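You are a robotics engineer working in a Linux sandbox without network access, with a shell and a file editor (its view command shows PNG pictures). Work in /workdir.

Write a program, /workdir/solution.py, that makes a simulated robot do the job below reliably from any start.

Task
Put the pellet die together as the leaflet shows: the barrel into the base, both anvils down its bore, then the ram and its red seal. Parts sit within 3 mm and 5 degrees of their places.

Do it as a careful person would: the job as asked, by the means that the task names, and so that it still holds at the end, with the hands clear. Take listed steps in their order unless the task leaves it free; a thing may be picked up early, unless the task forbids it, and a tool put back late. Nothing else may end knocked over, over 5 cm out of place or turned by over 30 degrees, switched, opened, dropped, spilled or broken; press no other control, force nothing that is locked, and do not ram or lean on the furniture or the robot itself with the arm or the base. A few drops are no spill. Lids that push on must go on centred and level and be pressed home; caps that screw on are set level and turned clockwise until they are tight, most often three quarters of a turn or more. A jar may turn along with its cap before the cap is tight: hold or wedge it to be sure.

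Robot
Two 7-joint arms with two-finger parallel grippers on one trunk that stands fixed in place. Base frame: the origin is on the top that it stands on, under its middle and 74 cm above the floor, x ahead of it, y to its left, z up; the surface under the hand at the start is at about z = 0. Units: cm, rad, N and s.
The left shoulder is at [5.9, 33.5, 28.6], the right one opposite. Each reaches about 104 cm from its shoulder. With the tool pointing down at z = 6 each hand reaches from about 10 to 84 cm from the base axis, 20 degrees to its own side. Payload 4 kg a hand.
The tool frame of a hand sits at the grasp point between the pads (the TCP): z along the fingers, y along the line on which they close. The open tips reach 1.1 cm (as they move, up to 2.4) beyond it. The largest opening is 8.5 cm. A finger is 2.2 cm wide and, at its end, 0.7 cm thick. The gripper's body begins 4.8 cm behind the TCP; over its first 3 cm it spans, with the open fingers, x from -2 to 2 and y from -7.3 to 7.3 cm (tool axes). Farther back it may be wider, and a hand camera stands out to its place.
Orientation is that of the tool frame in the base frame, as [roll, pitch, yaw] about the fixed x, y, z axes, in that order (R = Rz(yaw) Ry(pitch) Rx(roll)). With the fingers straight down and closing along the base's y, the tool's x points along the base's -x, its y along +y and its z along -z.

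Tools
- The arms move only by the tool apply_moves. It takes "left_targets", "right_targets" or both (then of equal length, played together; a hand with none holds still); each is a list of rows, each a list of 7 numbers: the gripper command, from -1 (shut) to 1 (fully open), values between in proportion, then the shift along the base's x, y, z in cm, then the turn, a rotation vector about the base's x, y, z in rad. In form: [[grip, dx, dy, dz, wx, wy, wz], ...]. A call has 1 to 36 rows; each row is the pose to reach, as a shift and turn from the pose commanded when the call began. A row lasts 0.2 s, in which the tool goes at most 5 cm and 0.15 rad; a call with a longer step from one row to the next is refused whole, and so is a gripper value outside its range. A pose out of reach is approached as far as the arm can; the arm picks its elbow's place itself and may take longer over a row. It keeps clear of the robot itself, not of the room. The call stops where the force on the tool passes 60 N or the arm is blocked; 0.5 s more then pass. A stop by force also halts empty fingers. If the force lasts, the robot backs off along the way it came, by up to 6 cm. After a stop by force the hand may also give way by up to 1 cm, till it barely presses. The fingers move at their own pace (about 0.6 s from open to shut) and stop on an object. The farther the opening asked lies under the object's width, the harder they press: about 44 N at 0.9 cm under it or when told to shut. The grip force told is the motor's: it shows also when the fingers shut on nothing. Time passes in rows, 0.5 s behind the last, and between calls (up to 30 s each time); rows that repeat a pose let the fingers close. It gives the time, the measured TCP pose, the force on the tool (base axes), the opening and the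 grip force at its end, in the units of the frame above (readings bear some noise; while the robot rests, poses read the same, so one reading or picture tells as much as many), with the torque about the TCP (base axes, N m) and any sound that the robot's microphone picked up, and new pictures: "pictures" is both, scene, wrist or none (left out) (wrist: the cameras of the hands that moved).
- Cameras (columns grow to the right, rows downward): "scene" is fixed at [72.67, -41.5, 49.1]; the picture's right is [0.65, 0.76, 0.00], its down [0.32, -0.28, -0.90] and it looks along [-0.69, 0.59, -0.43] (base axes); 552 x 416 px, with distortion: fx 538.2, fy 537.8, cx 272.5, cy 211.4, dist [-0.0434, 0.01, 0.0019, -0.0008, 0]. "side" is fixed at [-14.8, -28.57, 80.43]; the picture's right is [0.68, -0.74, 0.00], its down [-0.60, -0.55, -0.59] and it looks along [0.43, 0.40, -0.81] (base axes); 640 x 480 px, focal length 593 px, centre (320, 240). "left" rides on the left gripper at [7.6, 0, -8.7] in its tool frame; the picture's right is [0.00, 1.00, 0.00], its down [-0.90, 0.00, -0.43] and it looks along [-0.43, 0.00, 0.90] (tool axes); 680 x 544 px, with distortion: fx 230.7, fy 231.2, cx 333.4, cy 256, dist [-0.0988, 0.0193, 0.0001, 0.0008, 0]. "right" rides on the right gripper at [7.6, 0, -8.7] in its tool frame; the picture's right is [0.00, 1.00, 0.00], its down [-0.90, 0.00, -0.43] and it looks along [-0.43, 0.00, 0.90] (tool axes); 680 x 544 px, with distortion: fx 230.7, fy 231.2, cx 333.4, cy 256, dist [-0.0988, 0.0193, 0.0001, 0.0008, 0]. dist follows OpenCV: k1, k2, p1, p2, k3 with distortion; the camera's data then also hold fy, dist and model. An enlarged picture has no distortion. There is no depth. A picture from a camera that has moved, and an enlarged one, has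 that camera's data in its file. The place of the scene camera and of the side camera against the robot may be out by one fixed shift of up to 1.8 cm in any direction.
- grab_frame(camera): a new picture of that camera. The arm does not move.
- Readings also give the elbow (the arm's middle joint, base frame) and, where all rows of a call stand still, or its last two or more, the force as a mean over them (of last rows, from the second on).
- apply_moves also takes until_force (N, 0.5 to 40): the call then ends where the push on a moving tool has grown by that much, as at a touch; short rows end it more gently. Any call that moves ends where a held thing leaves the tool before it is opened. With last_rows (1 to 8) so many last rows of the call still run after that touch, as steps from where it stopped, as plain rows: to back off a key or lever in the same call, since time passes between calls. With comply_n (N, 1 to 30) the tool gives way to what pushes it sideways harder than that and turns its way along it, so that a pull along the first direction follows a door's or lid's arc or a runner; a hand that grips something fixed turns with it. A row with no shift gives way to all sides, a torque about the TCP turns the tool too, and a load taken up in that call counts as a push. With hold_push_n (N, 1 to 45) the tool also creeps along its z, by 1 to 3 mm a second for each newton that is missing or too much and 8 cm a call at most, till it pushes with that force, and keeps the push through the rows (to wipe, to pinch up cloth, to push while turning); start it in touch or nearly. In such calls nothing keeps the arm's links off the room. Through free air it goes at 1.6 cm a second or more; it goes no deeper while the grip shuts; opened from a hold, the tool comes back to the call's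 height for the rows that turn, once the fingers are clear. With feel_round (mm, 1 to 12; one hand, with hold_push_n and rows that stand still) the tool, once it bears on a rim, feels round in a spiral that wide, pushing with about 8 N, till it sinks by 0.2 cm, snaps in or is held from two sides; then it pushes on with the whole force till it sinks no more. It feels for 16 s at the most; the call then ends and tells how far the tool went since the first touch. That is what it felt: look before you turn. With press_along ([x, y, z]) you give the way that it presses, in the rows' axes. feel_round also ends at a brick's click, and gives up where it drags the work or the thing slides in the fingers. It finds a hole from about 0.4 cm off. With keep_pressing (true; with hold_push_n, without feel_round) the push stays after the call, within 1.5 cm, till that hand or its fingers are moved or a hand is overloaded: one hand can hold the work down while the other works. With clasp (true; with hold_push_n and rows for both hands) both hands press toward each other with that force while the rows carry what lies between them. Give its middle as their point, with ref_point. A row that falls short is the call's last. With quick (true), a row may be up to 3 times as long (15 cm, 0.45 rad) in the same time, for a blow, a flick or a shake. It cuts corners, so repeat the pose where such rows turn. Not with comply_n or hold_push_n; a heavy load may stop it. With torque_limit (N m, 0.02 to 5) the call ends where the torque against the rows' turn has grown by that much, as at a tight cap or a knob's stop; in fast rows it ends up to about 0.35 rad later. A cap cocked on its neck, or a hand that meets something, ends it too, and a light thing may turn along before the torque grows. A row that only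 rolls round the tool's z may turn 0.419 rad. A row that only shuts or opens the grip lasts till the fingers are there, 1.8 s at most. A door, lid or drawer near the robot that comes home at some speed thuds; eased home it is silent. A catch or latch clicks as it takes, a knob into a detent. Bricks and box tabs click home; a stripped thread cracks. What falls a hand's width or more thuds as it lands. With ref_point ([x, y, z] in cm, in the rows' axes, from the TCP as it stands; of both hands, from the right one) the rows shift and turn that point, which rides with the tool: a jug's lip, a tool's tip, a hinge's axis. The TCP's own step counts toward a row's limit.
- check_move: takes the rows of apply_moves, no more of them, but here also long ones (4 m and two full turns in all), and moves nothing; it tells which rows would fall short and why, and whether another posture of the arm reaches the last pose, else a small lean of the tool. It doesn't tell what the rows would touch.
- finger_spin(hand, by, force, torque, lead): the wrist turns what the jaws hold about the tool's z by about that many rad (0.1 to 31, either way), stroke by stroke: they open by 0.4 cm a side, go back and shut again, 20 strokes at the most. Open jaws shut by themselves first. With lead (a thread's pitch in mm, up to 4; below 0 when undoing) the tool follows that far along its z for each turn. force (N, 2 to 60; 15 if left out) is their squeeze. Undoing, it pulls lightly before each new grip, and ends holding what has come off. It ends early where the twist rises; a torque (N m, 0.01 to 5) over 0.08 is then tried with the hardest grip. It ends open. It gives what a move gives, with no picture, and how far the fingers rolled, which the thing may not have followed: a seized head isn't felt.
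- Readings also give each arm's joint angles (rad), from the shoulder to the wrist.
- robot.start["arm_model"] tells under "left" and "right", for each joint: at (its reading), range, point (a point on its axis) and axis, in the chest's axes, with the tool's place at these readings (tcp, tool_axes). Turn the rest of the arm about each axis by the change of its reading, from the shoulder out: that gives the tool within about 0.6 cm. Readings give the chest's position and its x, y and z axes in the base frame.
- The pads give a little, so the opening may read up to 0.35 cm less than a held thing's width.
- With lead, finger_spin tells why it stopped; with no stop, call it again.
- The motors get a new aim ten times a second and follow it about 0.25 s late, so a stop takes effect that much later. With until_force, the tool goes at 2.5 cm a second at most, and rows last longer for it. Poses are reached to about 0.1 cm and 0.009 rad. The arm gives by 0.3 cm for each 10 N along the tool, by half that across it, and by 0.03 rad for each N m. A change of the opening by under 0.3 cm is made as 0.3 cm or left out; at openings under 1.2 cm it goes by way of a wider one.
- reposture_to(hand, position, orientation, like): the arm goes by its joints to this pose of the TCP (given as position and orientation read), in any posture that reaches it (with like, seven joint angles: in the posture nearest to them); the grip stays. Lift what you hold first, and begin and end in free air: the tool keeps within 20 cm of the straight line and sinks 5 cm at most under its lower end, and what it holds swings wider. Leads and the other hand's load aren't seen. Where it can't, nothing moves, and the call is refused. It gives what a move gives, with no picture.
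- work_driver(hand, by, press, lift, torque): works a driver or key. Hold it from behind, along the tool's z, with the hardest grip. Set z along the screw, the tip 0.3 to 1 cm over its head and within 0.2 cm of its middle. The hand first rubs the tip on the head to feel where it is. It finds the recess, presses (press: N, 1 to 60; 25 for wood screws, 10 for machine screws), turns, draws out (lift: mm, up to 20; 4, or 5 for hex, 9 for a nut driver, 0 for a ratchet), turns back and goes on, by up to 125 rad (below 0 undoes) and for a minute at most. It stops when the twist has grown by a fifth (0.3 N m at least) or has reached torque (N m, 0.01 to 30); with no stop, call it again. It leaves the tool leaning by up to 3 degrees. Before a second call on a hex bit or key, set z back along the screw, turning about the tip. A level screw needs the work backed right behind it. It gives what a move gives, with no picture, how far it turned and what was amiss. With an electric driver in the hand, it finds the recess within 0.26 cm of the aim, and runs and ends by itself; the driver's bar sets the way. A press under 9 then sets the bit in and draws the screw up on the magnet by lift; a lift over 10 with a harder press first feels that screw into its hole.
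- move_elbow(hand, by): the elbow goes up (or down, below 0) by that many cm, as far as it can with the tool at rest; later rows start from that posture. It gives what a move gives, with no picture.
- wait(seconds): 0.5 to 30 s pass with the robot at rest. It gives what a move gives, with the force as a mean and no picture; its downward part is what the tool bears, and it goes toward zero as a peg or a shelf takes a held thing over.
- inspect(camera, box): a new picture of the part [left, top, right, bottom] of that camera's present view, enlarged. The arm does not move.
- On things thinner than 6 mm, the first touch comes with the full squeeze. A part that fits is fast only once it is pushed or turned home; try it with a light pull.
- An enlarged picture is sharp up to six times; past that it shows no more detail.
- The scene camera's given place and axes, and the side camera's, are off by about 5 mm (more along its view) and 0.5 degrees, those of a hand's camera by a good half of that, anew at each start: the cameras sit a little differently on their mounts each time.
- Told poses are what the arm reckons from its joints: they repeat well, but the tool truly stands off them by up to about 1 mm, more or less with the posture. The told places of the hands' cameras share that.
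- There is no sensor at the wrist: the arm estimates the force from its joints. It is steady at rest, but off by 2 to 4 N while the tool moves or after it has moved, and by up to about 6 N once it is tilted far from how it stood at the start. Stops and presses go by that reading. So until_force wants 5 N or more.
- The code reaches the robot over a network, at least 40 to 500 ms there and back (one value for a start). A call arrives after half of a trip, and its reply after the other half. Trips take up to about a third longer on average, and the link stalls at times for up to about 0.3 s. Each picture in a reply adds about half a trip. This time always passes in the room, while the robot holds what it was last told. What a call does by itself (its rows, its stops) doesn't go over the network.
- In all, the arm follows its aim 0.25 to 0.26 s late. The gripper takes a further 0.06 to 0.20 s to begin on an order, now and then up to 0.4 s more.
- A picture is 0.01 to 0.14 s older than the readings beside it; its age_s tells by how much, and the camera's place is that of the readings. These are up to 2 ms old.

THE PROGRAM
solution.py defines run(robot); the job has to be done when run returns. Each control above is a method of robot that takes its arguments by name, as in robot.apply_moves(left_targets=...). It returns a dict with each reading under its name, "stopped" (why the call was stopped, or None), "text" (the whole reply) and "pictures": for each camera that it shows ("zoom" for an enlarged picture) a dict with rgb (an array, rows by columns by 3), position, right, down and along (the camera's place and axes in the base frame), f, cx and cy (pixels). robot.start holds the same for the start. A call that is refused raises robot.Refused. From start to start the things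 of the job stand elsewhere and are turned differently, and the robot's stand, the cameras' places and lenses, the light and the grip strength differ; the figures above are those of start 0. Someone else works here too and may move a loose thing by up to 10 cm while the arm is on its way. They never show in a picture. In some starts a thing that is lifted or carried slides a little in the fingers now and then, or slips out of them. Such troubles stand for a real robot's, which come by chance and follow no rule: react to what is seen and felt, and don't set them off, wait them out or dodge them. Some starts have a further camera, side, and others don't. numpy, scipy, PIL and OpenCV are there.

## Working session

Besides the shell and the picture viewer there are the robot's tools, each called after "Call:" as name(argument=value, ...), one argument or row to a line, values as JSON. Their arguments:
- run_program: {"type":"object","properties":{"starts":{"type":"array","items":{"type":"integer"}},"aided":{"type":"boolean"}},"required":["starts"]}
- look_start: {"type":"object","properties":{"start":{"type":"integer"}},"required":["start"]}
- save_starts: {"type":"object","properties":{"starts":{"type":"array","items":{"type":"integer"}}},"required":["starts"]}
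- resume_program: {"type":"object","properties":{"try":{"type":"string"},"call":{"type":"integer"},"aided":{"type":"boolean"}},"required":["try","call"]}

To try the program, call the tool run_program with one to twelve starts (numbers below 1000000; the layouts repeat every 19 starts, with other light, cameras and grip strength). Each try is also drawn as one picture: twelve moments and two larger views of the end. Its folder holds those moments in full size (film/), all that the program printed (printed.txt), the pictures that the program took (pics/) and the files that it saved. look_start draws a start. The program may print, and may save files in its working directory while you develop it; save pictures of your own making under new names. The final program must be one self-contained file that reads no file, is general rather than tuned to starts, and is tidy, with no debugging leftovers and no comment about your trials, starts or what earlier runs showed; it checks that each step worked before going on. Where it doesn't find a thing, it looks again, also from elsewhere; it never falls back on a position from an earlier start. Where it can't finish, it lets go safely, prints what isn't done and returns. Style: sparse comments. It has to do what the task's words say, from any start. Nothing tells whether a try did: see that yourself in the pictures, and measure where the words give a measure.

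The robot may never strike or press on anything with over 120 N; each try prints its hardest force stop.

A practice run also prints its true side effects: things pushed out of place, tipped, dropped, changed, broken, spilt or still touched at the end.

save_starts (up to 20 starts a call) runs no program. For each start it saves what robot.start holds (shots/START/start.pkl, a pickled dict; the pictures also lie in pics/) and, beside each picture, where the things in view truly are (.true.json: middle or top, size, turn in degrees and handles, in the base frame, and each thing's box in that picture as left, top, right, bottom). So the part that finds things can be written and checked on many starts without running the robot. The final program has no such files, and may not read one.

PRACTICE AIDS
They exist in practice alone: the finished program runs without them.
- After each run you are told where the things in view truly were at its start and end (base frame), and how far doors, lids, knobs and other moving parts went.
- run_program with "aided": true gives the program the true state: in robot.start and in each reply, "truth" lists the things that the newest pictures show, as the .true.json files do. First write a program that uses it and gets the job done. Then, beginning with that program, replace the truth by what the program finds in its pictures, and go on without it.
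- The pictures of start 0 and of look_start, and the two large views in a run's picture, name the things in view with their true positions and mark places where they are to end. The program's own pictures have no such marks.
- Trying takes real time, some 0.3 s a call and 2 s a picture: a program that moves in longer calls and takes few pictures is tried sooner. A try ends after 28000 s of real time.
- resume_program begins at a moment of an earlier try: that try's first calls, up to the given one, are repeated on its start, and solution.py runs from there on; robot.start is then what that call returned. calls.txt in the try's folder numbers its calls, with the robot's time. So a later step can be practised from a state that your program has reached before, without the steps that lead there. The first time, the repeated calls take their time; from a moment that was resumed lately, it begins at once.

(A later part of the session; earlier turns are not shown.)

```bash
cd /workdir; cat p4_job.py
```

```text
# ---------------------------------------------------------------- the bench

SEEN = 0.33
RECESS, BARREL_TOP = 1.6, 5.6
LODGED = BARREL_TOP - 0.45
SPOTS = np.array(grid(np.arange(-14, 82, 2.0), np.arange(-70, 71, 2.0), (0.6,)))
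LEANS = {BASE: (), BARREL: (0.28,), ANVIL: (), RAM: (), SEAL: (0.4, 0.62)}


@dataclass(eq=False)
class Thing:
    """A part on the bench; `seat` is the height of its middle in the finished die."""
    part: Part
    seat: float
    at: np.ndarray = None
    last: np.ndarray = None
    entered: bool = False
    seated: bool = False
    fell: bool = False
    attempts: int = 0
    decoys: list = field(default_factory=list)

    def lose(self, near=None):
        self.last = near if near is not None else self.last if self.at is None else self.at[:3, 3]
        self.at, self.entered = None, False

    def reject(self):
        """A place that has misled twice is passed over in later searches."""
        self.decoys.append(self.at[:3, 3])
        self.lose()


def resting_poses(part, fallen):
    if fallen:
        return [pose((part.radius + 0.4) * UP, np.pi / 2 * hinge) for hinge in circle(32)[:16]]
    upright = pose((0, 0, part.height / 2 + {BASE: 0, RAM: HOLDER.top}.get(part, 0.4)))
    return [upright] + [pose(part.middle_height(lean) * UP, lean * hinge) for lean, hinge in grid(LEANS[part], circle(12))]


class Bench:
    """What is known of the things on the table, and the ways of finding it out."""

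    def __init__(self, robot):
        self.robot = robot
        self.hands = [Hand(robot, side) for side in ("left", "right")]
        self.base = Thing(BASE, 1.2, seated=True)
        self.pieces = [Thing(BARREL, 3.6), Thing(ANVIL, 2.1), Thing(ANVIL, 3.1), Thing(RAM, 6.5), Thing(SEAL, 6.1)]
        self.holder = self.leaflet = self.nipple = None
        self.holder_rank = self.leaflet_rank = 0.0

    # ---- model

    def other(self, hand):
        return self.hands[hand is self.hands[0]]

    def loose(self):
        return [t for t in self.pieces if not t.seated and t not in [h.load for h in self.hands]]

    def layers(self, extra=()):
        return [(t.part, t.seat - self.base.seat) for t in [self.base, *self.pieces]
                if (t.seated or t in extra) and t.part is not ANVIL]

    def die_pose(self, height):
        return pose((*self.base.at[:2, 3], self.base.at[2, 3] - self.base.seat + height))

    def standing(self, but=()):
        """The solids of the parts, the robot's own fixed parts and the leaflet."""
        solids = [t.part.solid.placed(t.at) for t in self.loose() if t.at is not None and t not in but]
        if self.base.at is not None and self.base not in but:
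            solids += [part.solid.placed(shifted(self.base.at, z * UP)) for part, z in self.layers()]
        if self.leaflet is not None:
            solids.append(LEAFLET.placed(self.leaflet))
        return solids + POST + [s for hand in self.hands for s in hand.column()]

    def screens(self, hand, *but):
        holder = list(HOLDER.solids(self.holder)) if self.holder is not None and HOLDER not in but else []
        return self.standing(but) + holder + hand.screens()

    def obstacles(self, hand, *but):
        solids = [TABLE] + self.standing(but) + self.other(hand).links()
        if self.holder is not None:
            solids += HOLDER.solids(self.holder)
        if self.base.at is not None and self.base not in but:
            low, middle, high = (self.die_pose(z)[:3, 3] for z in (0, 1.2, 1.8))
            solids.append(rod(low, high, 5.7) if self.nipple is None else rod(middle, middle + 5.8 * self.nipple, 0.75, 8))
        return solids

    def from_die(self, points):
        return np.inf if self.base.at is None else np.linalg.norm((points - self.base.at[:3, 3])[..., :2], axis=-1)

    def ledges(self):
        """The heights and radii of the places on the die where a part may come to rest."""
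        if not self.pieces[0].seated:
            return [(BASE.height, BASE.radius), (RECESS, BARREL.radius)]
        return [(BASE.height, BASE.radius), (BARREL_TOP, BARREL.radius), (LODGED, 0.5)]

    def floors(self, point):
        """The heights on which a part at `point` may rest."""
        outside, _ = HOLDER.rim(self.holder, point)
        ledges = [height for height, radius in self.ledges() if self.from_die(point) < radius + 1]
        return [0.0] * int(outside > -2.5) + [HOLDER.top] * int(outside < 1.5) + ledges

    def can_rest(self, part, at, floor):
        outside, _ = HOLDER.rim(self.holder, at[:3, 3])
        off_axis = self.from_die(at[:3, 3])
        if floor > HOLDER.top:
            return off_axis < dict(self.ledges())[floor] and (floor in (RECESS, LODGED) or not 0.08 < tilt(at) < 1.3)
        if 0.08 < tilt(at) < 1.3:
            return floor == 0 and abs(outside) < part.radius + 0.6
        if floor == 0:
            return min(outside, off_axis - BASE.radius) > min(part.radius, part.height / 2 if tilt(at) > 1 else 9) - 0.3
        return outside < 0.5

    # ---- measuring

    def shape(self, thing):
        """The base is measured together with all that is seated in it."""
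        return Stack(self.layers()) if thing is self.base else thing.part

    def stances(self, view, part, rough):
        """The ways in which a part that is roughly so placed may rest: (axis, floor, play of the axis)."""
        middle, floors = rough[:3, 3], self.floors(rough[:3, 3])
        outside, away = HOLDER.rim(self.holder, middle)
        stances = [(upward(rough), floor, 0.05) for floor in floors if tilt(rough) > 0.08]
        if tilt(rough) < 0.8:
            stances += [(UP, floor, 0.002) for floor in floors]
        if tilt(rough) < 0.8 and abs(outside) < part.radius + 0.6:
            stances += [(np.cos(lean) * UP + np.sin(lean) * away, 0.0, 0.08) for lean in LEANS[part]]
        if part is ANVIL or (part is RAM and tilt(rough) > 0.8):
            way, sight = view.streak_way(middle, 0.4), unit(view.eye - middle)
            stances += [(way, floor, 0.03) for floor in floors]
            stances += [(unit(sight + k * way), LODGED, 0.1) for k in (-2.4, -1, 1, 2.4) if LODGED in floors]
        return stances

    def doubt(self, view, part, at):
        """What speaks against a fit: only the seal is red, and a hole looks like an end face."""
        face = at[:3, 3] + part.height / 2 * at[2, 2] * at[:3, 2]
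        ring = view.project(face + 0.575 * (part.radius + 0.65) * circle(12) @ at[:3, :3].T)
        u, v = np.clip(ring, 0, view.size - 1).astype(int).T
        if view.red[v, u].mean() < 0.4 if part is SEAL else view.red[v, u].mean() > 0.6:
            return 1.0
        holes = [apply(self.holder, HOLDER.socket + HOLDER.socket_top * UP)]
        if self.pieces[0].seated and self.base.at is not None:
            holes.append(self.die_pose(BARREL_TOP)[:3, 3])
        on_hole = any(np.linalg.norm(view.on_plane(view.project(face), hole[2]) - hole) < 0.45 for hole in holes)
        return (on_hole and part.radius < 1) * (0.42 if tilt(at) < 0.5 else 0.08)

    def evidence(self, view, part, at, screens):
        """How well the picture bears the pose out. The flanks of lying steel mirror the table and hardly show."""
        lying = tilt(at) > 0.7 and part is not SEAL
        score = agreement(view, part, at, screens, lacking=0.3 if lying or part is RAM else 0.1)
        if lying:
            sideways = 1 - (unit(view.eye - at[:3, 3]) @ at[:3, 2]) ** 2
            score += 0.5 * sideways * (sheen(view, part, at) - score)
        return score - self.doubt(view, part, at)

    def settle(self, view, part, guess, screens):
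        """Fit a loose part near `guess`, resting on what lies under it."""
        window = max(3, 0.2 * view.scale(guess[:3, 3]))
        rough, _ = best_fit(view, part, nudged(guess, 0.15), [0.6, 0.6, 0.3] + [0.08] * 3, window, screens=screens)
        options = []
        for axis, floor, play in self.stances(view, part, rough):
            anchor = part.height / 2 * (min(axis[2], upward(rough)[2]) > 0.7)
            start = along((0, 0, 0), axis)
            height = floor + part.middle_height(tilt(start)) + anchor * axis[2]
            start[:3, 3] = view.on_plane(view.project(rough[:3, 3] + anchor * upward(rough)), height)[0] - anchor * axis
            for near in [start] if anchor else nudged(start, 0.2):
                at, _ = fit(view, part, near, [0.5, 0.5, 0.05, play, play, play], 0.6 * window + 1.5, screens)
                score = self.evidence(view, part, at, screens)
                upright = score > SEEN and tilt(at) < 0.02
                options.append((score + 0.06 * upright + 0.25 * self.can_rest(part, at, floor), score, at))
        _, score, at = max(options, key=lambda o: o[0])
        return at, score

    def gauge(self, hand, thing, view, guess):
        """The thing's pose near `guess`, and how well it matches."""
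        screens = self.screens(hand, thing)
        if thing is not self.base:
            return self.settle(view, thing.part, guess, screens)
        return best_fit(view, self.shape(thing), nudged(pose((*guess[:2, 3], thing.seat)), 0.15),
                        [1, 1, 0.08, 0.002, 0.002, 0.002], max(3, 0.3 * view.scale(guess[:3, 3])), screens=screens)

    def examine(self, hand, thing, guess=None):
        """Measure the thing in an enlarged picture; tells whether it is there."""
        guess = thing.at if guess is None else guess
        middle = guess[:3, 3] + (thing is self.base) * 0.6 * self.layers()[-1][1] * UP
        view = hand.zoom(middle, thing.part.extent + 0.8)
        fits = [self.gauge(hand, thing, view, guess)]
        if fits[0][1] < 0.45:
            def near(points):
                return np.linalg.norm(points - guess[:3, 3], axis=1) < 2

            rests = [shifted(guess, -guess[:3, 3] * [1, 1, 0])] + resting_poses(thing.part, tilt(guess) > 1.2)
            guesses = search(view, self.shape(thing), rests, near, thing.part, 4)
            fits += [self.gauge(hand, thing, view, g) for g in guesses]
        at, score = max(fits, key=lambda f: f[1])
        DEV.note(hand, view, thing, at, score, "examine", self.shape(thing), self.screens(hand, thing))  #DBG
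        if score <= SEEN or not self.vacant(thing, at):
            return False
        if thing is self.base and ((nipple := find_nipple(view, at)) is not None or thing.at is None):
            self.nipple = nipple
        thing.at = at
        return True

    def vacant(self, thing, at):
        """Whether no other known thing takes up that place."""
        others = self.standing([thing] + self.pieces * (thing is self.base))
        return clearances(at[None, :3, 3], others, 1).min() > 0.1

    def glance(self, hand):
        """Take a wide picture and bring the holder and the leaflet up to date."""
        view = hand.look()
        self.read_furniture(view, self.screens(hand, HOLDER), 2)
        return view

    def read_furniture(self, view, screens, trust):
        at, score = find_leaflet(view)
        if score > 3.3 - 0.3 * trust and score + trust > self.leaflet_rank:
            self.leaflet, self.leaflet_rank = at, score + trust
        at, score = find_holder(view, screens)
        if score and self.holder_rank > 2 and swing_between(at, self.holder) > np.pi / 2:
            at = at if share_in_view(view, HOLDER, at, screens) > 0.8 else at @ pose(turn=np.pi * UP)
        if self.holder is not None and share_in_view(view, HOLDER, self.holder, screens) > 0.45:
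            kept, kept_score = fit_holder(view, self.holder, screens)
            if kept_score + 0.05 * (self.holder_rank > 2) > score:
                at, score = kept, kept_score
        if score > SEEN and (trust or score > self.holder_rank):
            self.holder, self.holder_rank = at, score + trust
        DEV.furniture(self, score)  #DBG

    # ---- searching

    def odds(self, things):
        """For each of the table's spots, how likely it is that one of the missing things lies there."""
        def around(centre, spread):
            return np.exp(-np.linalg.norm((SPOTS - centre)[:, :2], axis=1) / spread) / spread ** 2

        odds = 0.0
        for thing in things:
            if thing.last is None:
                odds += around(self.holder[:3, 3], 14 if thing is self.base else 6)
            else:
                odds += around(thing.last, 5) + 0.1 * around(thing.last, 15) + 0.1 * around(self.holder[:3, 3], 7)
        return odds * np.all([solid.distance(SPOTS) > 0 for solid in self.standing()], 0)

    def tiles(self, hand, odds):
        """Enlarged pictures of the likeliest spots in view, whose odds then fall."""
        wide = hand.expected_view()
        pixels, ranges = wide.project(SPOTS), np.linalg.norm(SPOTS - wide.eye, axis=1)
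        shown = wide.inside(pixels) & (ranges < 60) & ~hidden_by(self.screens(hand, HOLDER), wide.eye, SPOTS - 0.4 * UP)
        least = 0.02 * odds.sum()
        for _ in range(8):
            best = np.argsort(-odds * shown)[:150]
            halves = np.clip([wide.size[1] / 42 * wide.scale(p) for p in SPOTS[best]], wide.size[1] / 12, wide.size[1] / 3)
            apart = np.max(np.abs(pixels[best, None] - pixels) * wide.size[1] / wide.size, 2)
            covers = (apart < 0.88 * halves[:, None]) & shown
            i = np.argmax(covers @ odds)
            if covers[i] @ odds <= least:
                return
            odds[covers[i]] *= 0.08
            yield hand.enlarge(pixels[best[i]], halves[i])

    def comb(self, hand, view, thing, fallen):
        """Search one picture for the thing."""
        part, screens = thing.part, self.screens(hand, thing, HOLDER, *self.pieces * (thing is self.base))
        if part is not RAM:
            screens.append(HOLDER.solids(self.holder)[1])

        def wanted(points):
            large = part.radius * view.f[0] > 9 * np.linalg.norm(points - view.eye, axis=1)
            misled = sum((np.linalg.norm(points - decoy, axis=1) < 1.2 for decoy in thing.decoys), 0)
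            lettered = fallen & HOLDER.on_label(self.holder, points)
            return large & (misled < 2) & ~lettered & ~hidden_by(screens, view.eye, points + 0.3 * UP)

        if part is SEAL and not view.red.any():
            return False
        rests = resting_poses(part, fallen)
        guesses = search(view, self.shape(thing), rests, wanted, part, 6)
        for height, radius in self.ledges()[:2] if thing.fell else ():
            raised = [shifted(rest, (height - 0.4) * UP) for rest in rests]
            guesses += search(view, part, raised, lambda p: wanted(p) & (self.from_die(p) < radius), part, 2)
        fits = [self.gauge(hand, thing, view, guess) for guess in guesses]
        tried = []
        for at, score in sorted(fits, key=lambda f: -f[1]):
            shown = share_in_view(view, self.shape(thing), at, screens) > 0.55 and self.vacant(thing, at)
            if score > SEEN - 0.03 and shown and len(tried) < 2 and all(gap(at, t) > 1 for t in tried):
                print(f"    comb {part.name} {at[:3, 3].round(1)} {score:.2f} fallen {fallen}")  #DBG
                if self.examine(hand, thing, at):
                    return True
                tried.append(at)
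        return False

    def scan(self, hand, things, odds, fallen=False):
        """Search from where the hand is for the things whose places aren't known: standing, then lying."""
        views = itertools.tee(itertools.chain([self.glance(hand)], self.tiles(hand, odds)))
        socket = pose(apply(self.holder, HOLDER.socket + (HOLDER.top + RAM.height / 2) * UP))
        for thing in things:
            if thing.part is RAM and thing.at is None and flat_gap(socket, hand.aim) < 25:
                self.examine(hand, thing, socket)
        for lying in (False, True):
            for view in views[lying]:
                sought = [t for t in things if t.at is None and not (lying and (t is self.base or not (t.fell or fallen)))]
                for thing in sorted(sought, key=lambda t: -t.part.radius):
                    self.comb(hand, view, thing, lying)
                if all(t.at is not None for t in sought):
                    break

    def review(self, hand, target):
        """Check that what lies round the target is still where it was, and find what isn't."""
        wide = self.glance(hand)
        for thing in [self.base, *self.loose()]:
            if thing.at is None or thing is target:
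                continue
            shown = share_in_view(wide, self.shape(thing), thing.at, self.screens(hand, thing))
            if flat_gap(thing.at, hand.aim) > 20 or shown < 0.7:
                continue
            if self.gauge(hand, thing, wide, thing.at)[1] < 0.25 and not self.examine(hand, thing):
                print(f"  review: {thing.part.name} not at its place")  #DBG
                before = thing.at
                thing.lose()
                self.scan(hand, [thing], self.odds([thing]))
                if thing.at is None:
                    thing.at = before
```

```bash
cd /workdir; cat p5_work.py; cat tail_dev.py
```

```text
# ---------------------------------------------------------------- the job

@dataclass
class Hold:
    """How deep the finger tips go below a part's top, and the openings before and in the grip."""
    depth: float
    open: float
    shut: float


# For each part a hold with room to spare and one for cramped places.
# The seal is only just pinched: squeezed oval, it would cock on the ram.
HOLDS = {BARREL: (Hold(2.0, 5.6, 0), Hold(1.4, 4.7, 0)), ANVIL: (Hold(0.5, 3.0, 0), Hold(0.42, 2.0, 0)),
         RAM: (Hold(1.6, 3.0, 0), Hold(1.3, 2.0, 0)), SEAL: (Hold(0.7, 4.2, 2.44), Hold(0.55, 3.2, 2.44))}
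MOUTHS = {BARREL: BASE.height, ANVIL: BARREL_TOP, RAM: BARREL_TOP, SEAL: 9.4}
ROLLS = np.arange(24) * np.pi / 12
GRIP_LEANS = (0, 0.15, -0.15, 0.3, -0.3, 0.45, -0.45, 0.6)
SAFE_HEIGHT = 37.0
ATTEMPTS = 12


class Unfinished(Exception):
    """The job can't be taken further."""


@dataclass
class Site:
    """Where a part is set: the place of its middle, and the height of the face that it enters."""
    middle: np.ndarray
    mouth: float
    entry: float

    def release(self, part, held):
        """Where the part's middle is when it is home or the finger tips meet the face; None if too high."""
        tips = apply(np.linalg.inv(held), finger_solids(2 * part.radius)[0].corners)[:, 2].min()
        height = max(self.middle[2], self.mouth - tips + 0.04)
        return None if self.mouth - (height - part.height / 2) < self.entry else np.array([*self.middle[:2], height])


def held_pose(part, lean, depth, width, corner=None):
    """The part's pose in a tool that leans about its closing line, with a pad's corner on the axis.

    `corner` is 1 or -1 for the one that leads when the lean has that sign, and 0 for the pad's middle.
    """
    turn, corner = DOWN @ pose(turn=lean * Y), np.sign(lean) if corner is None else corner
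    nose = (-corner * (PAD_HALF - PAD_CORNER), 0, tip_reach(width) - PAD_CORNER)
    return np.linalg.inv(shifted(turn, (part.height / 2 - depth + PAD_CORNER) * UP - apply(turn, nose)))


def righted(tool, held, middle):
    """The tool pose nearest to `tool` that holds the part upright at `middle`."""
    now = tool @ held
    return pose(middle) @ np.linalg.inv(along(now[:3, 3], now[:3, 2])) @ tool


class Job(Bench):
    """The moves: looking, picking, seating and pressing."""

    def __init__(self, robot):
        super().__init__(robot)
        self.bore_probed = False

    # ---- getting about

    def effort(self, hand, tools, width, solids):
        """The cost of working in these poses; infinite if out of reach or too tight."""
        cost = max(hand.strain(tool) for tool in tools) + 1.5 * tilt(tools[0]) ** 2
        if cost == np.inf:
            return cost
        room = np.min([clearances(apply(tool, hand_cloud(width)), solids, 1.6) for tool in tools], 0)
        return cost + 0.5 * np.sum(1.6 / room - 1) if room.min() > 0.08 else np.inf

    def way(self, hand, goal, onward=()):
        """Legs to the goal that are clear of the room and that the arm can go through, or None."""
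        lowest = 12.0 if flat_gap(hand.aim, goal) > 8 else 0.0
        legs = hand.route(goal, self.obstacles(hand), lowest)
        if not legs: print("  no route")  #DBG
        return legs if legs and hand.reaches(*legs, onward or [goal]) else None

    def park(self, hand):
        while gap(hand.aim, hand.rest) > 3:
            if legs := self.way(hand, hand.rest):
                return hand.follow(legs)
            if not hand.retrace(self.obstacles(hand)):
                return hand.reposture(self.obstacles(hand))

    def first_open(self, options):
        """The cheapest of the (cost, hand, poses, ...) options whose poses the arm can go through, and the way there."""
        options = sorted((o for o in options if o[0] < np.inf), key=lambda o: o[0])
        for _ in range(2):
            refused = {option[1]: [] for option in options}
            for option in options:
                _, hand, poses, *_ = option
                alike = (swing_between(p, poses[0]) < 0.3 and abs(tilt(p) - tilt(poses[0])) < 0.1 for p in refused[hand])
                if len(refused[hand]) >= 14 or any(alike):
                    continue
                self.park(self.other(hand))
                onward = [m for a, b in zip(poses, poses[1:]) for m in hand.crossing(a, b, gap(a, b) > 10)[::-2][::-1]]
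                if legs := self.way(hand, poses[0], onward):
                    return option, legs
                refused[hand].append(poses[0])
            astray = [hand for hand in refused if gap(hand.aim, hand.rest) > 3]
            if not astray:
                break
            for hand in astray:
                hand.retrace(self.obstacles(hand)) if hand.load else self.park(hand)
        return None, None

    def visit(self, spot, distance, across=None, odds=None):
        """Bring a hand's camera over the spot, its picture's width along `across` if given."""
        near = np.linalg.norm(SPOTS - spot, axis=1) < 11
        weights = np.ones(near.sum()) if odds is None else odds[near]
        screens, options = self.standing(), []
        for hand in [h for h in self.hands if h.load] or self.hands:
            solids = self.obstacles(hand)
            for yaw, lean in grid(ROLLS[::2], (0, 0.25, -0.25, 0.5, -0.5)):
                tool = tool_pose((0, 0, 0), yaw, lean * Y)
                tool[:3, 3] = spot - distance * tool[:3, 2] - apply(tool, hand.mount[:3, 3])
                if self.leaflet is None:
                    tool = backed(tool, max(0, SAFE_HEIGHT - 3 - tool[2, 3]) / -tool[2, 2])
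                hidden = hidden_by(screens, apply(tool, hand.mount[:3, 3]), SPOTS[near]) @ weights / (weights.sum() + 1e-12)
                cost = self.effort(hand, [tool], FULL_WIDTH, solids) + 3 * lean ** 2 + 8 * hidden
                cost += gap(hand.aim, tool) / 40 + 0.1 * swing_between(hand.aim, tool) + max(0, 8 - wrist_of(tool)[0]) / 6
                options.append((cost + (0 if across is None else 2 * (tool[:3, 0] @ across) ** 2), hand, [tool]))
        option, legs = self.first_open(options)
        if option is None:
            return None
        option[1].follow(legs)
        return option[1]

    # ---- finding

    def survey(self):
        for name, picture in self.robot.start["pictures"].items():
            self.read_furniture(View(picture), (), 2 * (name in ("left", "right")))
        for hand in self.hands:
            hand.move(shifted(hand.aim, max(0, SAFE_HEIGHT - hand.aim[2, 3]) * UP))
            hand.calibrate()
            hand.unwind()
            self.glance(hand)
        for spot in grid((22, 50), (0, 30, -30), (0,)):
            if self.holder is None and (hand := self.visit(np.array(spot, float), 45)):
                self.glance(hand)
        if self.holder is None:
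            raise Unfinished("the parts holder wasn't found")
        if hand := self.visit(self.holder[:3, 3], 38, self.holder[:3, 0]):
            self.scan(hand, [self.base, *self.pieces], self.odds(self.pieces))
        for side in (1, -1):
            spot = apply(self.holder, (-10, 10 * side, 0))
            if self.leaflet_rank < 4.6 and (hand := self.visit(spot, 42, self.holder[:3, 1])):
                self.glance(hand)
        self.find([self.base])
        self.find(self.pieces, looks=3, needed=False)

    def find(self, things, looks=16, needed=True):
        """Look at one place after another, the likeliest first, for those that aren't known."""
        missing = [t for t in things if t.at is None]
        odds = self.odds(missing) if missing else None
        for i in range(looks):
            if all(t.at is not None for t in missing):
                break
            if i == looks // 2 and needed:
                missing[0].decoys.clear()
                odds = np.sqrt(odds * self.odds(missing))
            best = np.argsort(-odds)[:300]
            discs = np.linalg.norm(SPOTS[best, None] - SPOTS, axis=2) < 11
            disc = discs[np.argmax(discs @ odds)]
            spot = odds[disc] @ SPOTS[disc] / odds[disc].sum()
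            print(f"  look {i} at {spot.round(0)} for {[t.part.name for t in missing if t.at is None]}")  #DBG
            if hand := self.visit(spot, 32, odds=odds):
                self.scan(hand, missing, odds, fallen=i > 3)
            odds[disc] *= 0.6
        lacking = [t.part.name for t in missing if t.at is None]
        if lacking and needed:
            raise Unfinished(f"the {lacking[0]} wasn't found")
        return not lacking

    def track_die(self, hand):
        if not self.examine(hand, self.base):
            self.base.lose()
            self.scan(hand, [self.base], self.odds([self.base]))
            raise Setback("the die isn't where it was")

    # ---- picking

    def die_site(self, thing):
        mouth = MOUTHS[thing.part]
        if thing.part is SEAL:
            return Site(self.die_pose(mouth + 0.3)[:3, 3], mouth, 0.1)
        floor = mouth - 0.2 if thing.part is ANVIL else thing.seat
        return Site(self.die_pose(floor)[:3, 3], self.die_pose(mouth)[2, 3], 0.28)

    def spare_site(self, thing):
        """A free place to set a part down: the socket for the ram, else the table between the arms."""
        if thing.part is RAM:
            return Site(apply(self.holder, HOLDER.socket + (HOLDER.top + RAM.height / 2) * UP), HOLDER.socket_top, 0.5)
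        solids = self.standing([thing]) + list(HOLDER.solids(self.holder))
        ends = self.base.at[:3, 3], self.holder[:3, 3]
        spots = [t * ends[0] + (1 - t) * ends[1] + d for t in (0.35, 0.5, 0.65) for d in [0 * X, *4 * circle(6), *8 * circle(8)]]

        def cost(spot):
            room = clearances(spot * [1, 1, 0] + np.outer((0.5, 10), UP), solids, 7).min()
            return sum(min(h.strain(tool_pose(spot, bearing(spot - h.shoulder))), 2) for h in self.hands) - room

        return Site(min(spots, key=cost) * [1, 1, 0] + thing.part.height / 2 * UP, 0.0, -0.5)

    def placings(self, hand, part, held, width, site, solids):
        """(cost, tool pose) for each way of bringing the held part to the site."""
        middle = site.release(part, held)
        if middle is None:
            return []
        tools, hover = [pose(middle, roll * UP) @ np.linalg.inv(held) for roll in ROLLS], self.hover(part, site, middle)
        costs = [self.effort(hand, [shifted(t, 0.6 * UP), shifted(t, hover * UP), backed(t, 6)], width, solids) for t in tools]
        return [(cost, tool) for cost, tool in zip(costs, tools) if cost < np.inf]

    @staticmethod
    def hover(part, site, middle):
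        return site.mouth + part.height / 2 + 1.6 - middle[2]

    @staticmethod
    def grips(thing, hold, cramped):
        """(the part's pose, lean, the part's pose in the tool) for each grip that is worth trying."""
        part, width = thing.part, 2 * thing.part.radius
        if tilt(thing.at) < 0.8:
            kinds = grid(GRIP_LEANS + (-0.6, 0.75), (1, -1)) if cramped else grid(GRIP_LEANS, (None,))
            return [(thing.at, lean, held_pose(part, lean, hold.depth, width, corner)) for lean, corner in kinds]
        depth, trailing = (hold.depth, 1) if part.radius > 1 else (hold.depth - 0.25, -1)
        leans = (0.55, 0.7, 0.85, 1.0, 1.15, -0.55, -0.7, -0.85, -1.0) if cramped else (0.7, 0.85, -0.7)
        return [(thing.at @ end, lean, held_pose(part, lean, depth, width, trailing * np.sign(lean)))
                for end, lean in grid((np.eye(4), DOWN), leans)]

    @staticmethod
    def lifted(thing, tool):
        return shifted(tool, (4.0 if thing.part is RAM else 2.0) * UP)

    def pick_options(self, thing, site, cramped):
        part, hold, options = thing.part, HOLDS[thing.part][cramped], []
        for hand in self.hands:
            solids = [s for s in self.obstacles(hand, thing) if s.high[2] < 45 or s in POST]
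            for at, lean, held in self.grips(thing, hold, cramped):
                picks, top = [], apply(at, part.radius * circle(8) + part.height / 2 * UP)
                for roll in ROLLS if tilt(at) < 0.8 else bearing(at[2, :2]) + np.array([0, np.pi]):
                    tool = at @ pose(turn=roll * UP) @ np.linalg.inv(held)
                    poses = [backed(tool, 5), tool, self.lifted(thing, tool)]
                    if (cost := self.effort(hand, poses, hold.open, solids)) < np.inf:
                        picks.append((cost + 4 * hidden_by(solids, apply(tool, hand.mount[:3, 3]), top).mean(), poses))
                places = self.placings(hand, part, held, hold.open, site, solids) if picks else []
                extra = 5 * lean ** 2 + 0.3 * (lean != 0) + 0.5 * (gap(hand.aim, hand.rest) < 3) + 3 * cramped
                for cost, poses in picks if places else []:
                    total, place = min(((c + 0.1 * abs(hand.twist(p) - hand.twist(poses[1])), p) for c, p in places),
                                       key=lambda p: p[0])
                    total += cost + extra + 0.1 * abs(hand.twist(poses[0]) - hand.twist(hand.aim))
                    options.append((total, hand, poses + [shifted(place, 3 * UP), place], held, hold))
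        return options

    def plan_pick(self, thing):
        """A grip that suits the die, or else one that lets the part be set down in a better place."""
        for site in (self.die_site(thing), self.spare_site(thing)):
            options = self.pick_options(thing, site, False)
            option, legs = self.first_open([o for o in options if o[0] < 6])
            if option is None:
                option, legs = self.first_open([o for o in options if o[0] >= 6] + self.pick_options(thing, site, True))
            if option:
                return option, legs
        thing.reject()
        raise Setback("no grip reaches it")

    def pick(self, thing):
        (cost, hand, (_, grasp, *_), held, hold), legs = self.plan_pick(thing)
        print(f"  pick {thing.part.name} with {hand.side} cost {cost:.1f} tilt {tilt(grasp):.2f} lean {tilt(held):.2f} open {hold.open} twist {hand.twist(grasp):.1f} at {thing.at[:3, 3].round(1)} t{np.degrees(tilt(thing.at)):.0f}")  #DBG
        hand.grip(hold.open)
        hand.follow(legs)
        if hand.mount_score < 0.7:
            hand.calibrate()
            hand.grip(hold.open)
        self.review(hand, thing)
        for short in (1.0, 0.0):
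            before = thing.at
            if not self.examine(hand, thing):
                thing.reject()
                raise Setback("it isn't where it was")
            axis = thing.at[:3, 2] * np.sign(thing.at[:3, 2] @ before[:3, 2])
            grasp = pose(thing.at[:3, 3], np.cross(before[:3, 2], axis)) @ pose(-before[:3, 3]) @ grasp
            tight = self.effort(hand, [grasp], hold.open, self.obstacles(hand, thing)) == np.inf
            if tight or gap(before, thing.at) > 1.5 or axis @ before[:3, 2] < np.cos(0.25):
                raise Setback("it lies otherwise than was thought")
            if short:
                hand.move(backed(grasp, 4), backed(grasp, short), step=1.0, until_force=12)
< truncated lines 291-361 >
...  middle = site.release(part, hand.held)
        if middle is None:
            raise Setback("it has shifted in the fingers")
        goal = righted(hand.aim, hand.held, middle)
        entry = site.mouth + part.height / 2 - middle[2]
        hand.move(shifted(goal, (max(entry, 0) + 0.45) * UP), step=0.5, until_force=12)
        press = 0.4 if part in (BARREL, RAM) and site.mouth else 0.0

        def shortfall():
            self.check_load(hand)
            return (hand.aim @ hand.held)[2, 3] - middle[2]

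        hand.play([shifted(goal, -press * UP)], 0.12, until_force=8)
        print("  lower:", hand.reading["stopped"], hand["contact_force"])  #DBG
        short = shortfall()
        if feel and short > max(0.2, entry - 0.25):
            hand.play([hand.aim] * 2, 1, hold_push_n=8, feel_round=4, press_along=[0, 0, -1])
            print("  feel:", hand.reading["text"][:400])  #DBG
            short = shortfall()
        if press and 0.2 < short < entry - 0.25:
            hand.play([shifted(hand.aim, -(short + 1.0) * UP)], 0.12, until_force=30)
            short = shortfall()
        print(f"  short {short:.2f} of entry {entry:.2f}")  #DBG
        return short

    def release(self, hand):
        thing = hand.load
        thing.at, hand.load = hand.aim @ hand.held, None
        hand.grip(hand.hold.open)
        hand.move(backed(hand.aim, 6), step=1.0)

    def set_aside(self, hand):
        thing = hand.load
        site = self.spare_site(thing)
        if not self.carry(hand, site):
            raise Unfinished(f"the {thing.part.name} can't be set down")
        self.review(hand, None)
        self.check_load(hand)
        site = self.spare_site(thing) if thing.part is RAM else site
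        if self.lower(hand, site, True) > 0.5:
            hand.move(shifted(hand.aim, 2 * UP), step=0.5)
            raise Setback("it can't be set down there")
        self.release(hand)

    def insert(self, hand):
        thing = hand.load
        if not self.carry(hand, self.die_site(thing)):
            self.set_aside(hand)
            raise Setback("it needs another grip")
        for attempt in range(4):
            self.track_die(hand)
            self.check_load(hand)
            site = self.die_site(thing)
            above = righted(hand.aim, hand.held, np.array([*site.middle[:2], site.mouth + thing.part.height / 2 + 1.2]))
            if flat_gap(above, hand.aim) < 0.6 and swing_between(above, hand.aim) < 0.08:
                short = self.lower(hand, site, attempt > 0 and thing.part is not SEAL)
                if thing.part is RAM and short < -0.25 and self.bore_is_deeper(hand):
                    hand.move(shifted(hand.aim, 5 * UP), step=0.5)
                    self.pieces[2].seated, self.pieces[2].fell = False, True
                    self.pieces[2].lose(self.base.at[:3, 3])
                    raise Setback("an anvil is missing from the bore")
                if short < (0.3 if thing.part is SEAL else 0.2):
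                    thing.entered = True
                    return self.release(hand)
            hand.move(above, step=0.5)
        self.set_aside(hand)
        raise Setback("it doesn't go in")

    def bore_is_deeper(self, hand):
        hand.play([shifted(hand.aim, -0.8 * UP)], 0.12, until_force=8)
        self.check_load(hand)
        return (hand.aim @ hand.held)[2, 3] < self.die_pose(hand.load.seat - 0.6)[2, 3]

    def on_axis(self, hand, thing, heights):
        """The part's pose on the die's axis near one of the heights, or None."""
        part = thing.part
        view = hand.zoom(self.die_pose(np.mean(heights))[:3, 3], part.extent + 0.5 + np.ptp(heights) / 3)
        screens, window = self.screens(hand, thing), 0.12 * view.scale(self.die_pose(heights[0])[:3, 3])
        guesses = [self.die_pose(z) for z in heights]
        at, score = best_fit(view, part, guesses, [0.06, 0.06, 0.3, 0.03, 0.03, 0.03], window, screens=screens)
        if score < 0.6 and part is not ANVIL:
            cocked = [shifted(g, 0.1 * d) @ pose(turn=0.15 * np.cross(UP, d)) for g in (at, guesses[-1]) for d in circle(8)]
            at, score = best_fit(view, part, [at] + cocked, [0.15, 0.15, 0.3, 0.1, 0.1, 0.1], window, screens=screens)
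        DEV.note(hand, view, thing, at, score, "on_axis", part, screens)  #DBG
        return at if score > (0.5 if part is ANVIL else SEEN) and flat_gap(at, self.base.at) < 0.45 else None

    def press(self, thing):
        """Push a part that stands proud home with the finger tips."""
        part, width = thing.part, 1.7 if thing.part.bore else 0.0
        floor = MOUTHS[ANVIL] - 0.45 if part is ANVIL else thing.seat
        travel = thing.at[2, 3] - self.die_pose(floor)[2, 3]
        options = []
        for hand, lean, roll in grid(self.hands, GRIP_LEANS, ROLLS):
            held = held_pose(part, lean, 0, width)
            tool = self.die_pose(floor) @ pose(turn=roll * UP) @ np.linalg.inv(held)
            poses = [shifted(tool, (travel + 1.8) * UP), tool]
            cost = self.effort(hand, poses, width, self.obstacles(hand, thing, self.base))
            options.append((cost + 4 * abs(lean) + gap(hand.aim, tool) / 30 + 0.2 * swing_between(hand.aim, tool), hand, poses, held))
        option, legs = self.first_open(options)
        if option is None:
            raise Setback("no hand reaches to press it")
        _, hand, _, held = option
        hand.grip(width)
        hand.follow(legs)
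        self.track_die(hand)
        goal = righted(hand.aim, held, self.die_pose(floor)[:3, 3])
        hand.move(shifted(goal, (travel + 0.4) * UP), step=0.4, until_force=12)
        stop = hand.play([shifted(goal, -0.3 * UP)], 0.12)
        for _ in range(4):
            short = hand.measured()[2, 3] - goal[2, 3]
            print(f"  press short {short:.2f}", hand["contact_force"], stop)  #DBG
            if stop or hand["contact_force"][2] > 48:
                break
            stop = hand.play([shifted(hand.aim, -np.clip(short + 0.3, 0.3, 0.6) * UP)], 0.12)
            if short < 0.15:
                break
        thing.at = self.die_pose(floor)
        hand.move(shifted(hand.aim, (travel + 4.5) * UP), step=0.8)
        return hand

    def confirm(self, hand, thing):
        """See that the part is home, pressing it there if it stands proud."""
        part = thing.part
        proud = MOUTHS[part] + part.height / 2
        heights = np.linspace(MOUTHS[ANVIL] - 0.2, proud, 4) if part is ANVIL else np.arange(thing.seat, proud + 0.1, 0.25)
        for _ in range(3):
            self.track_die(hand)
            at = self.on_axis(hand, thing, heights)
            if part is ANVIL and (at is None or at[2, 3] < MOUTHS[ANVIL] - 0.3):
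                thing.seated = True
                return
            if at is None:
                break
            if abs(at[2, 3] - self.die_pose(thing.seat)[2, 3]) < 0.2 and tilt(at) < 0.07:
                thing.seated = True
                return
            thing.at = at
            hand = self.press(thing)
        thing.lose(self.base.at[:3, 3])
        thing.fell = True
        raise Setback("it isn't home")

    # ---- the whole job

    def step(self, thing):
        hand = next((h for h in self.hands if h.load), None)
        if hand:
            self.check_load(hand)
        self.find([self.base])
        if hand and hand.load is not thing:
            return self.set_aside(hand)
        if thing.entered:
            hand = self.visit(self.base.at[:3, 3], 28)
            if hand is None:
                raise Setback("no camera gets near the die")
        else:
            if hand is None and self.fell_in(thing):
                thing.seated = True
                return
            if hand is None:
                self.find([thing])
                hand = self.pick(thing)
            self.bore_probed |= thing.part is RAM
            self.insert(hand)
        self.confirm(hand, thing)
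        print(f"The {thing.part.name} is in place.")

    def fell_in(self, thing):
        """Whether an anvil that was lost over the bore lies nowhere near; the ram's depth then tells for sure."""
        if thing.part is not ANVIL or self.bore_probed or thing.at is not None or thing.last is None:
            return False
        return flat_gap(pose(thing.last), self.base.at) < 1 and not self.find([thing], looks=2, needed=False)

    def assemble(self):
        self.survey()
        while thing := next((t for t in self.pieces if not t.seated), None):
            thing.attempts += 1
            if thing.attempts > ATTEMPTS:
                raise Unfinished(f"the {thing.part.name} failed too often")
            try:
                self.step(thing)
            except (Setback, self.robot.Refused) as trouble:
                print(f"Trying the {thing.part.name} again: {trouble}.")

    def stand_clear(self):
        for hand in self.hands:
            try:
                if hand.load:
                    self.set_aside(hand)
            except (Setback, Unfinished, self.robot.Refused):
                if hand.load:
                    hand.play([shifted(hand.aim, -hand.aim[2, 3] * UP)], 0.5, until_force=8)
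                    self.release(hand)
            self.park(hand)


def run(robot):
    job = Job(robot)
    try:
        job.assemble()
    except (Setback, Unfinished, robot.Refused) as trouble:
        left = ", ".join(t.part.name for t in job.pieces if not t.seated)
        print(f"Stopped, as {trouble}. Not in place: {left}.")
    try:
        job.stand_clear()
    except (Setback, robot.Refused) as trouble:
        print(f"The hands aren't parked: {trouble}.")


# ================================================================ development only
import os, pickle, time, traceback, builtins
np.set_printoptions(precision=2, suppress=True, linewidth=200)
NAMES = {"base": "die base", "barrel": "die barrel", "anvil": "die anvil", "ram": "die ram", "seal": "ram seal"}


DROPS = [] # SET


class Spy:
    def __init__(self, robot):
        self.robot, self.start, self.Refused = robot, robot.start, robot.Refused
        self.n, self.truth, self.clock, self.log = 0, {}, 0, []
        self.take(robot.start)
        self.rng = np.random.default_rng(int(robot.start["pictures"]["left"]["rgb"].sum()))
        self.drops = list(DROPS)

    def take(self, r):
        self.clock = r.get("clock", self.clock)
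        if r.get("truth"):
            self.truth = {}
            for t in r["truth"]: self.truth.setdefault(t["name"], []).append(t)

    def dropping(self, kw):
        job = DEV.job
        hand = next((h for h in job.hands if h.load), None) if job else None
        if hand is None or f"{hand.side}_targets" not in kw or len(kw) > 1: return None
        key, i = f"{hand.side}_targets", job.pieces.index(hand.load)
        rows = kw[key]
        if i not in self.drops or len(rows) < 3 or self.rng.random() > (0.8 if np.linalg.norm(rows[-1][1:3]) > 6 else 0.15): return None
        self.drops.remove(i)
        k, grip = int(self.rng.integers(0, len(rows) - 1)), rows[0][0]
        kw[key] = [[(2 * (hand.hold.open + 0.5) / 8.5 - 1) if j >= k else grip, *row[1:]] for j, row in enumerate((rows + rows[-1:] * 2)[:k + 3])]
        print(f"DROP {hand.load.part.name} near {(hand.aim[:3, 3] + rows[k][1:4]).round(0)}")
        return key, grip

    def __getattr__(self, name):
        def call(**kw):
            self.n += 1
            drop = name == "apply_moves" and self.dropping(kw)
            r = getattr(self.robot, name)(**kw)
            if drop:
                key, grip = drop
                r = dict(self.robot.apply_moves(**{key: [[grip, 0, 0, 0, 0, 0, 0]] * 2}), stopped="stopped: the held thing left the tool")
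            self.take(r)
            self.log.append((self.n, name, kw, {k: v for k, v in r.items() if k != "pictures"}))
            if r.get("stopped") and "until_force" not in kw: print("  STOPPED", r["stopped"])
            if any(w in r.get("text", "") for w in ("thud", "click", "crack", "heard", "sound")): print("  SOUND", [l for l in r["text"].split("\n") if any(w in l for w in ("thud", "click", "crack", "heard", "sound"))])
            return r
        return call


class Dev:
    spy, k, notes, job = None, 0, [], None

    def note(self, hand, view, thing, at, score, tag, shape, screens, change=None):
        self.k += 1
        text = f"   [{self.k}] {tag} {thing.part.name} {hand.side[0]} {score:.2f} {at[:3, 3]} tilt {np.degrees(tilt(at)):.1f} {view.scale(at[:3, 3]):.0f}px/cm"
        if change is not None: text += f" slid {change[:3, 3]} {np.degrees(tilt(change)):.1f}"
        ts = self.spy.truth.get(NAMES[thing.part.name]) if self.spy else None
        if ts:
            def centre(t):
                c = np.array(t["centre"], float)
                return c - heading(np.radians(t["yaw"]) + np.pi / 2) if thing.part is BASE else c
            t = min(ts, key=lambda t: np.linalg.norm(centre(t) - at[:3, 3]))
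            text += f"  ERR {at[:3, 3] - centre(t)} t{t['tilt']}"
        print(text)
        if self.spy is None: return
        os.makedirs("dbg", exist_ok=True)
        m = view.rgb[:, :, ::-1].copy()
        for u in visible_edges(view, shape, at, screens, 72)[1]: cv2.circle(m, (int(u[0] * 16), int(u[1] * 16)), 14, (0, 255, 0), -1, cv2.LINE_AA, 4)
        cv2.putText(m, f"{self.k} {tag} {thing.part.name} {score:.2f}", (5, 30), 0, 1, (0, 255, 255), 2)
        cv2.imwrite(f"dbg/{self.k:03d}.jpg", m)
        self.notes.append(dict(k=self.k, call=self.spy.n, tag=tag, part=thing.part.name, at=at, score=score, aim=hand.aim, frame=view.frame, held=hand.held,
                               opening=hand.opening, screens=[s.corners for s in screens], layers=[(p.name, z) for p, z in getattr(shape, "layers", [])],
                               picture={k: (cv2.imencode(".png", v)[1] if k == "rgb" else v) for k, v in view.picture.items()}))

    def furniture(self, bench, score):
        self.job = bench
        f = lambda m: None if m is None else f"({m[0, 3]:.1f},{m[1, 3]:.1f},{np.degrees(bearing(m[:3, 0])):.0f})"
        print(f"   holder {f(bench.holder)} {score:.2f} leaflet {f(bench.leaflet)} {bench.leaflet_rank:.1f}")


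DEV = Dev()
plain_run = run


def print(*a):
    head = f"{DEV.spy.n:3d} {DEV.spy.clock:4.0f}s" if DEV.spy else ""
    if DEV.spy:
        with open("log.txt", "a") as f: builtins.print(head, *a, file=f)
    if not DEV.spy or str(a[0]).startswith(("Trying", "Stopped", "Trace", "real", "The hands", "DROP")): builtins.print(head, str(a[0])[-400:] if str(a[0]).startswith("Trace") else str(a[0])[:90], *a[1:])


def run(robot):
    DEV.spy, DEV.k, DEV.notes, DEV.job = Spy(robot), 0, [], None
    t0, c0 = time.time(), time.process_time()
    try:
        plain_run(DEV.spy)
    except Exception:
        print(traceback.format_exc())
    finally:
        print(f"real {time.time() - t0:.0f} s, cpu {time.process_time() - c0:.0f} s")
        pickle.dump(dict(log=DEV.spy.log, notes=DEV.notes), open("dev.pkl", "wb"))
```

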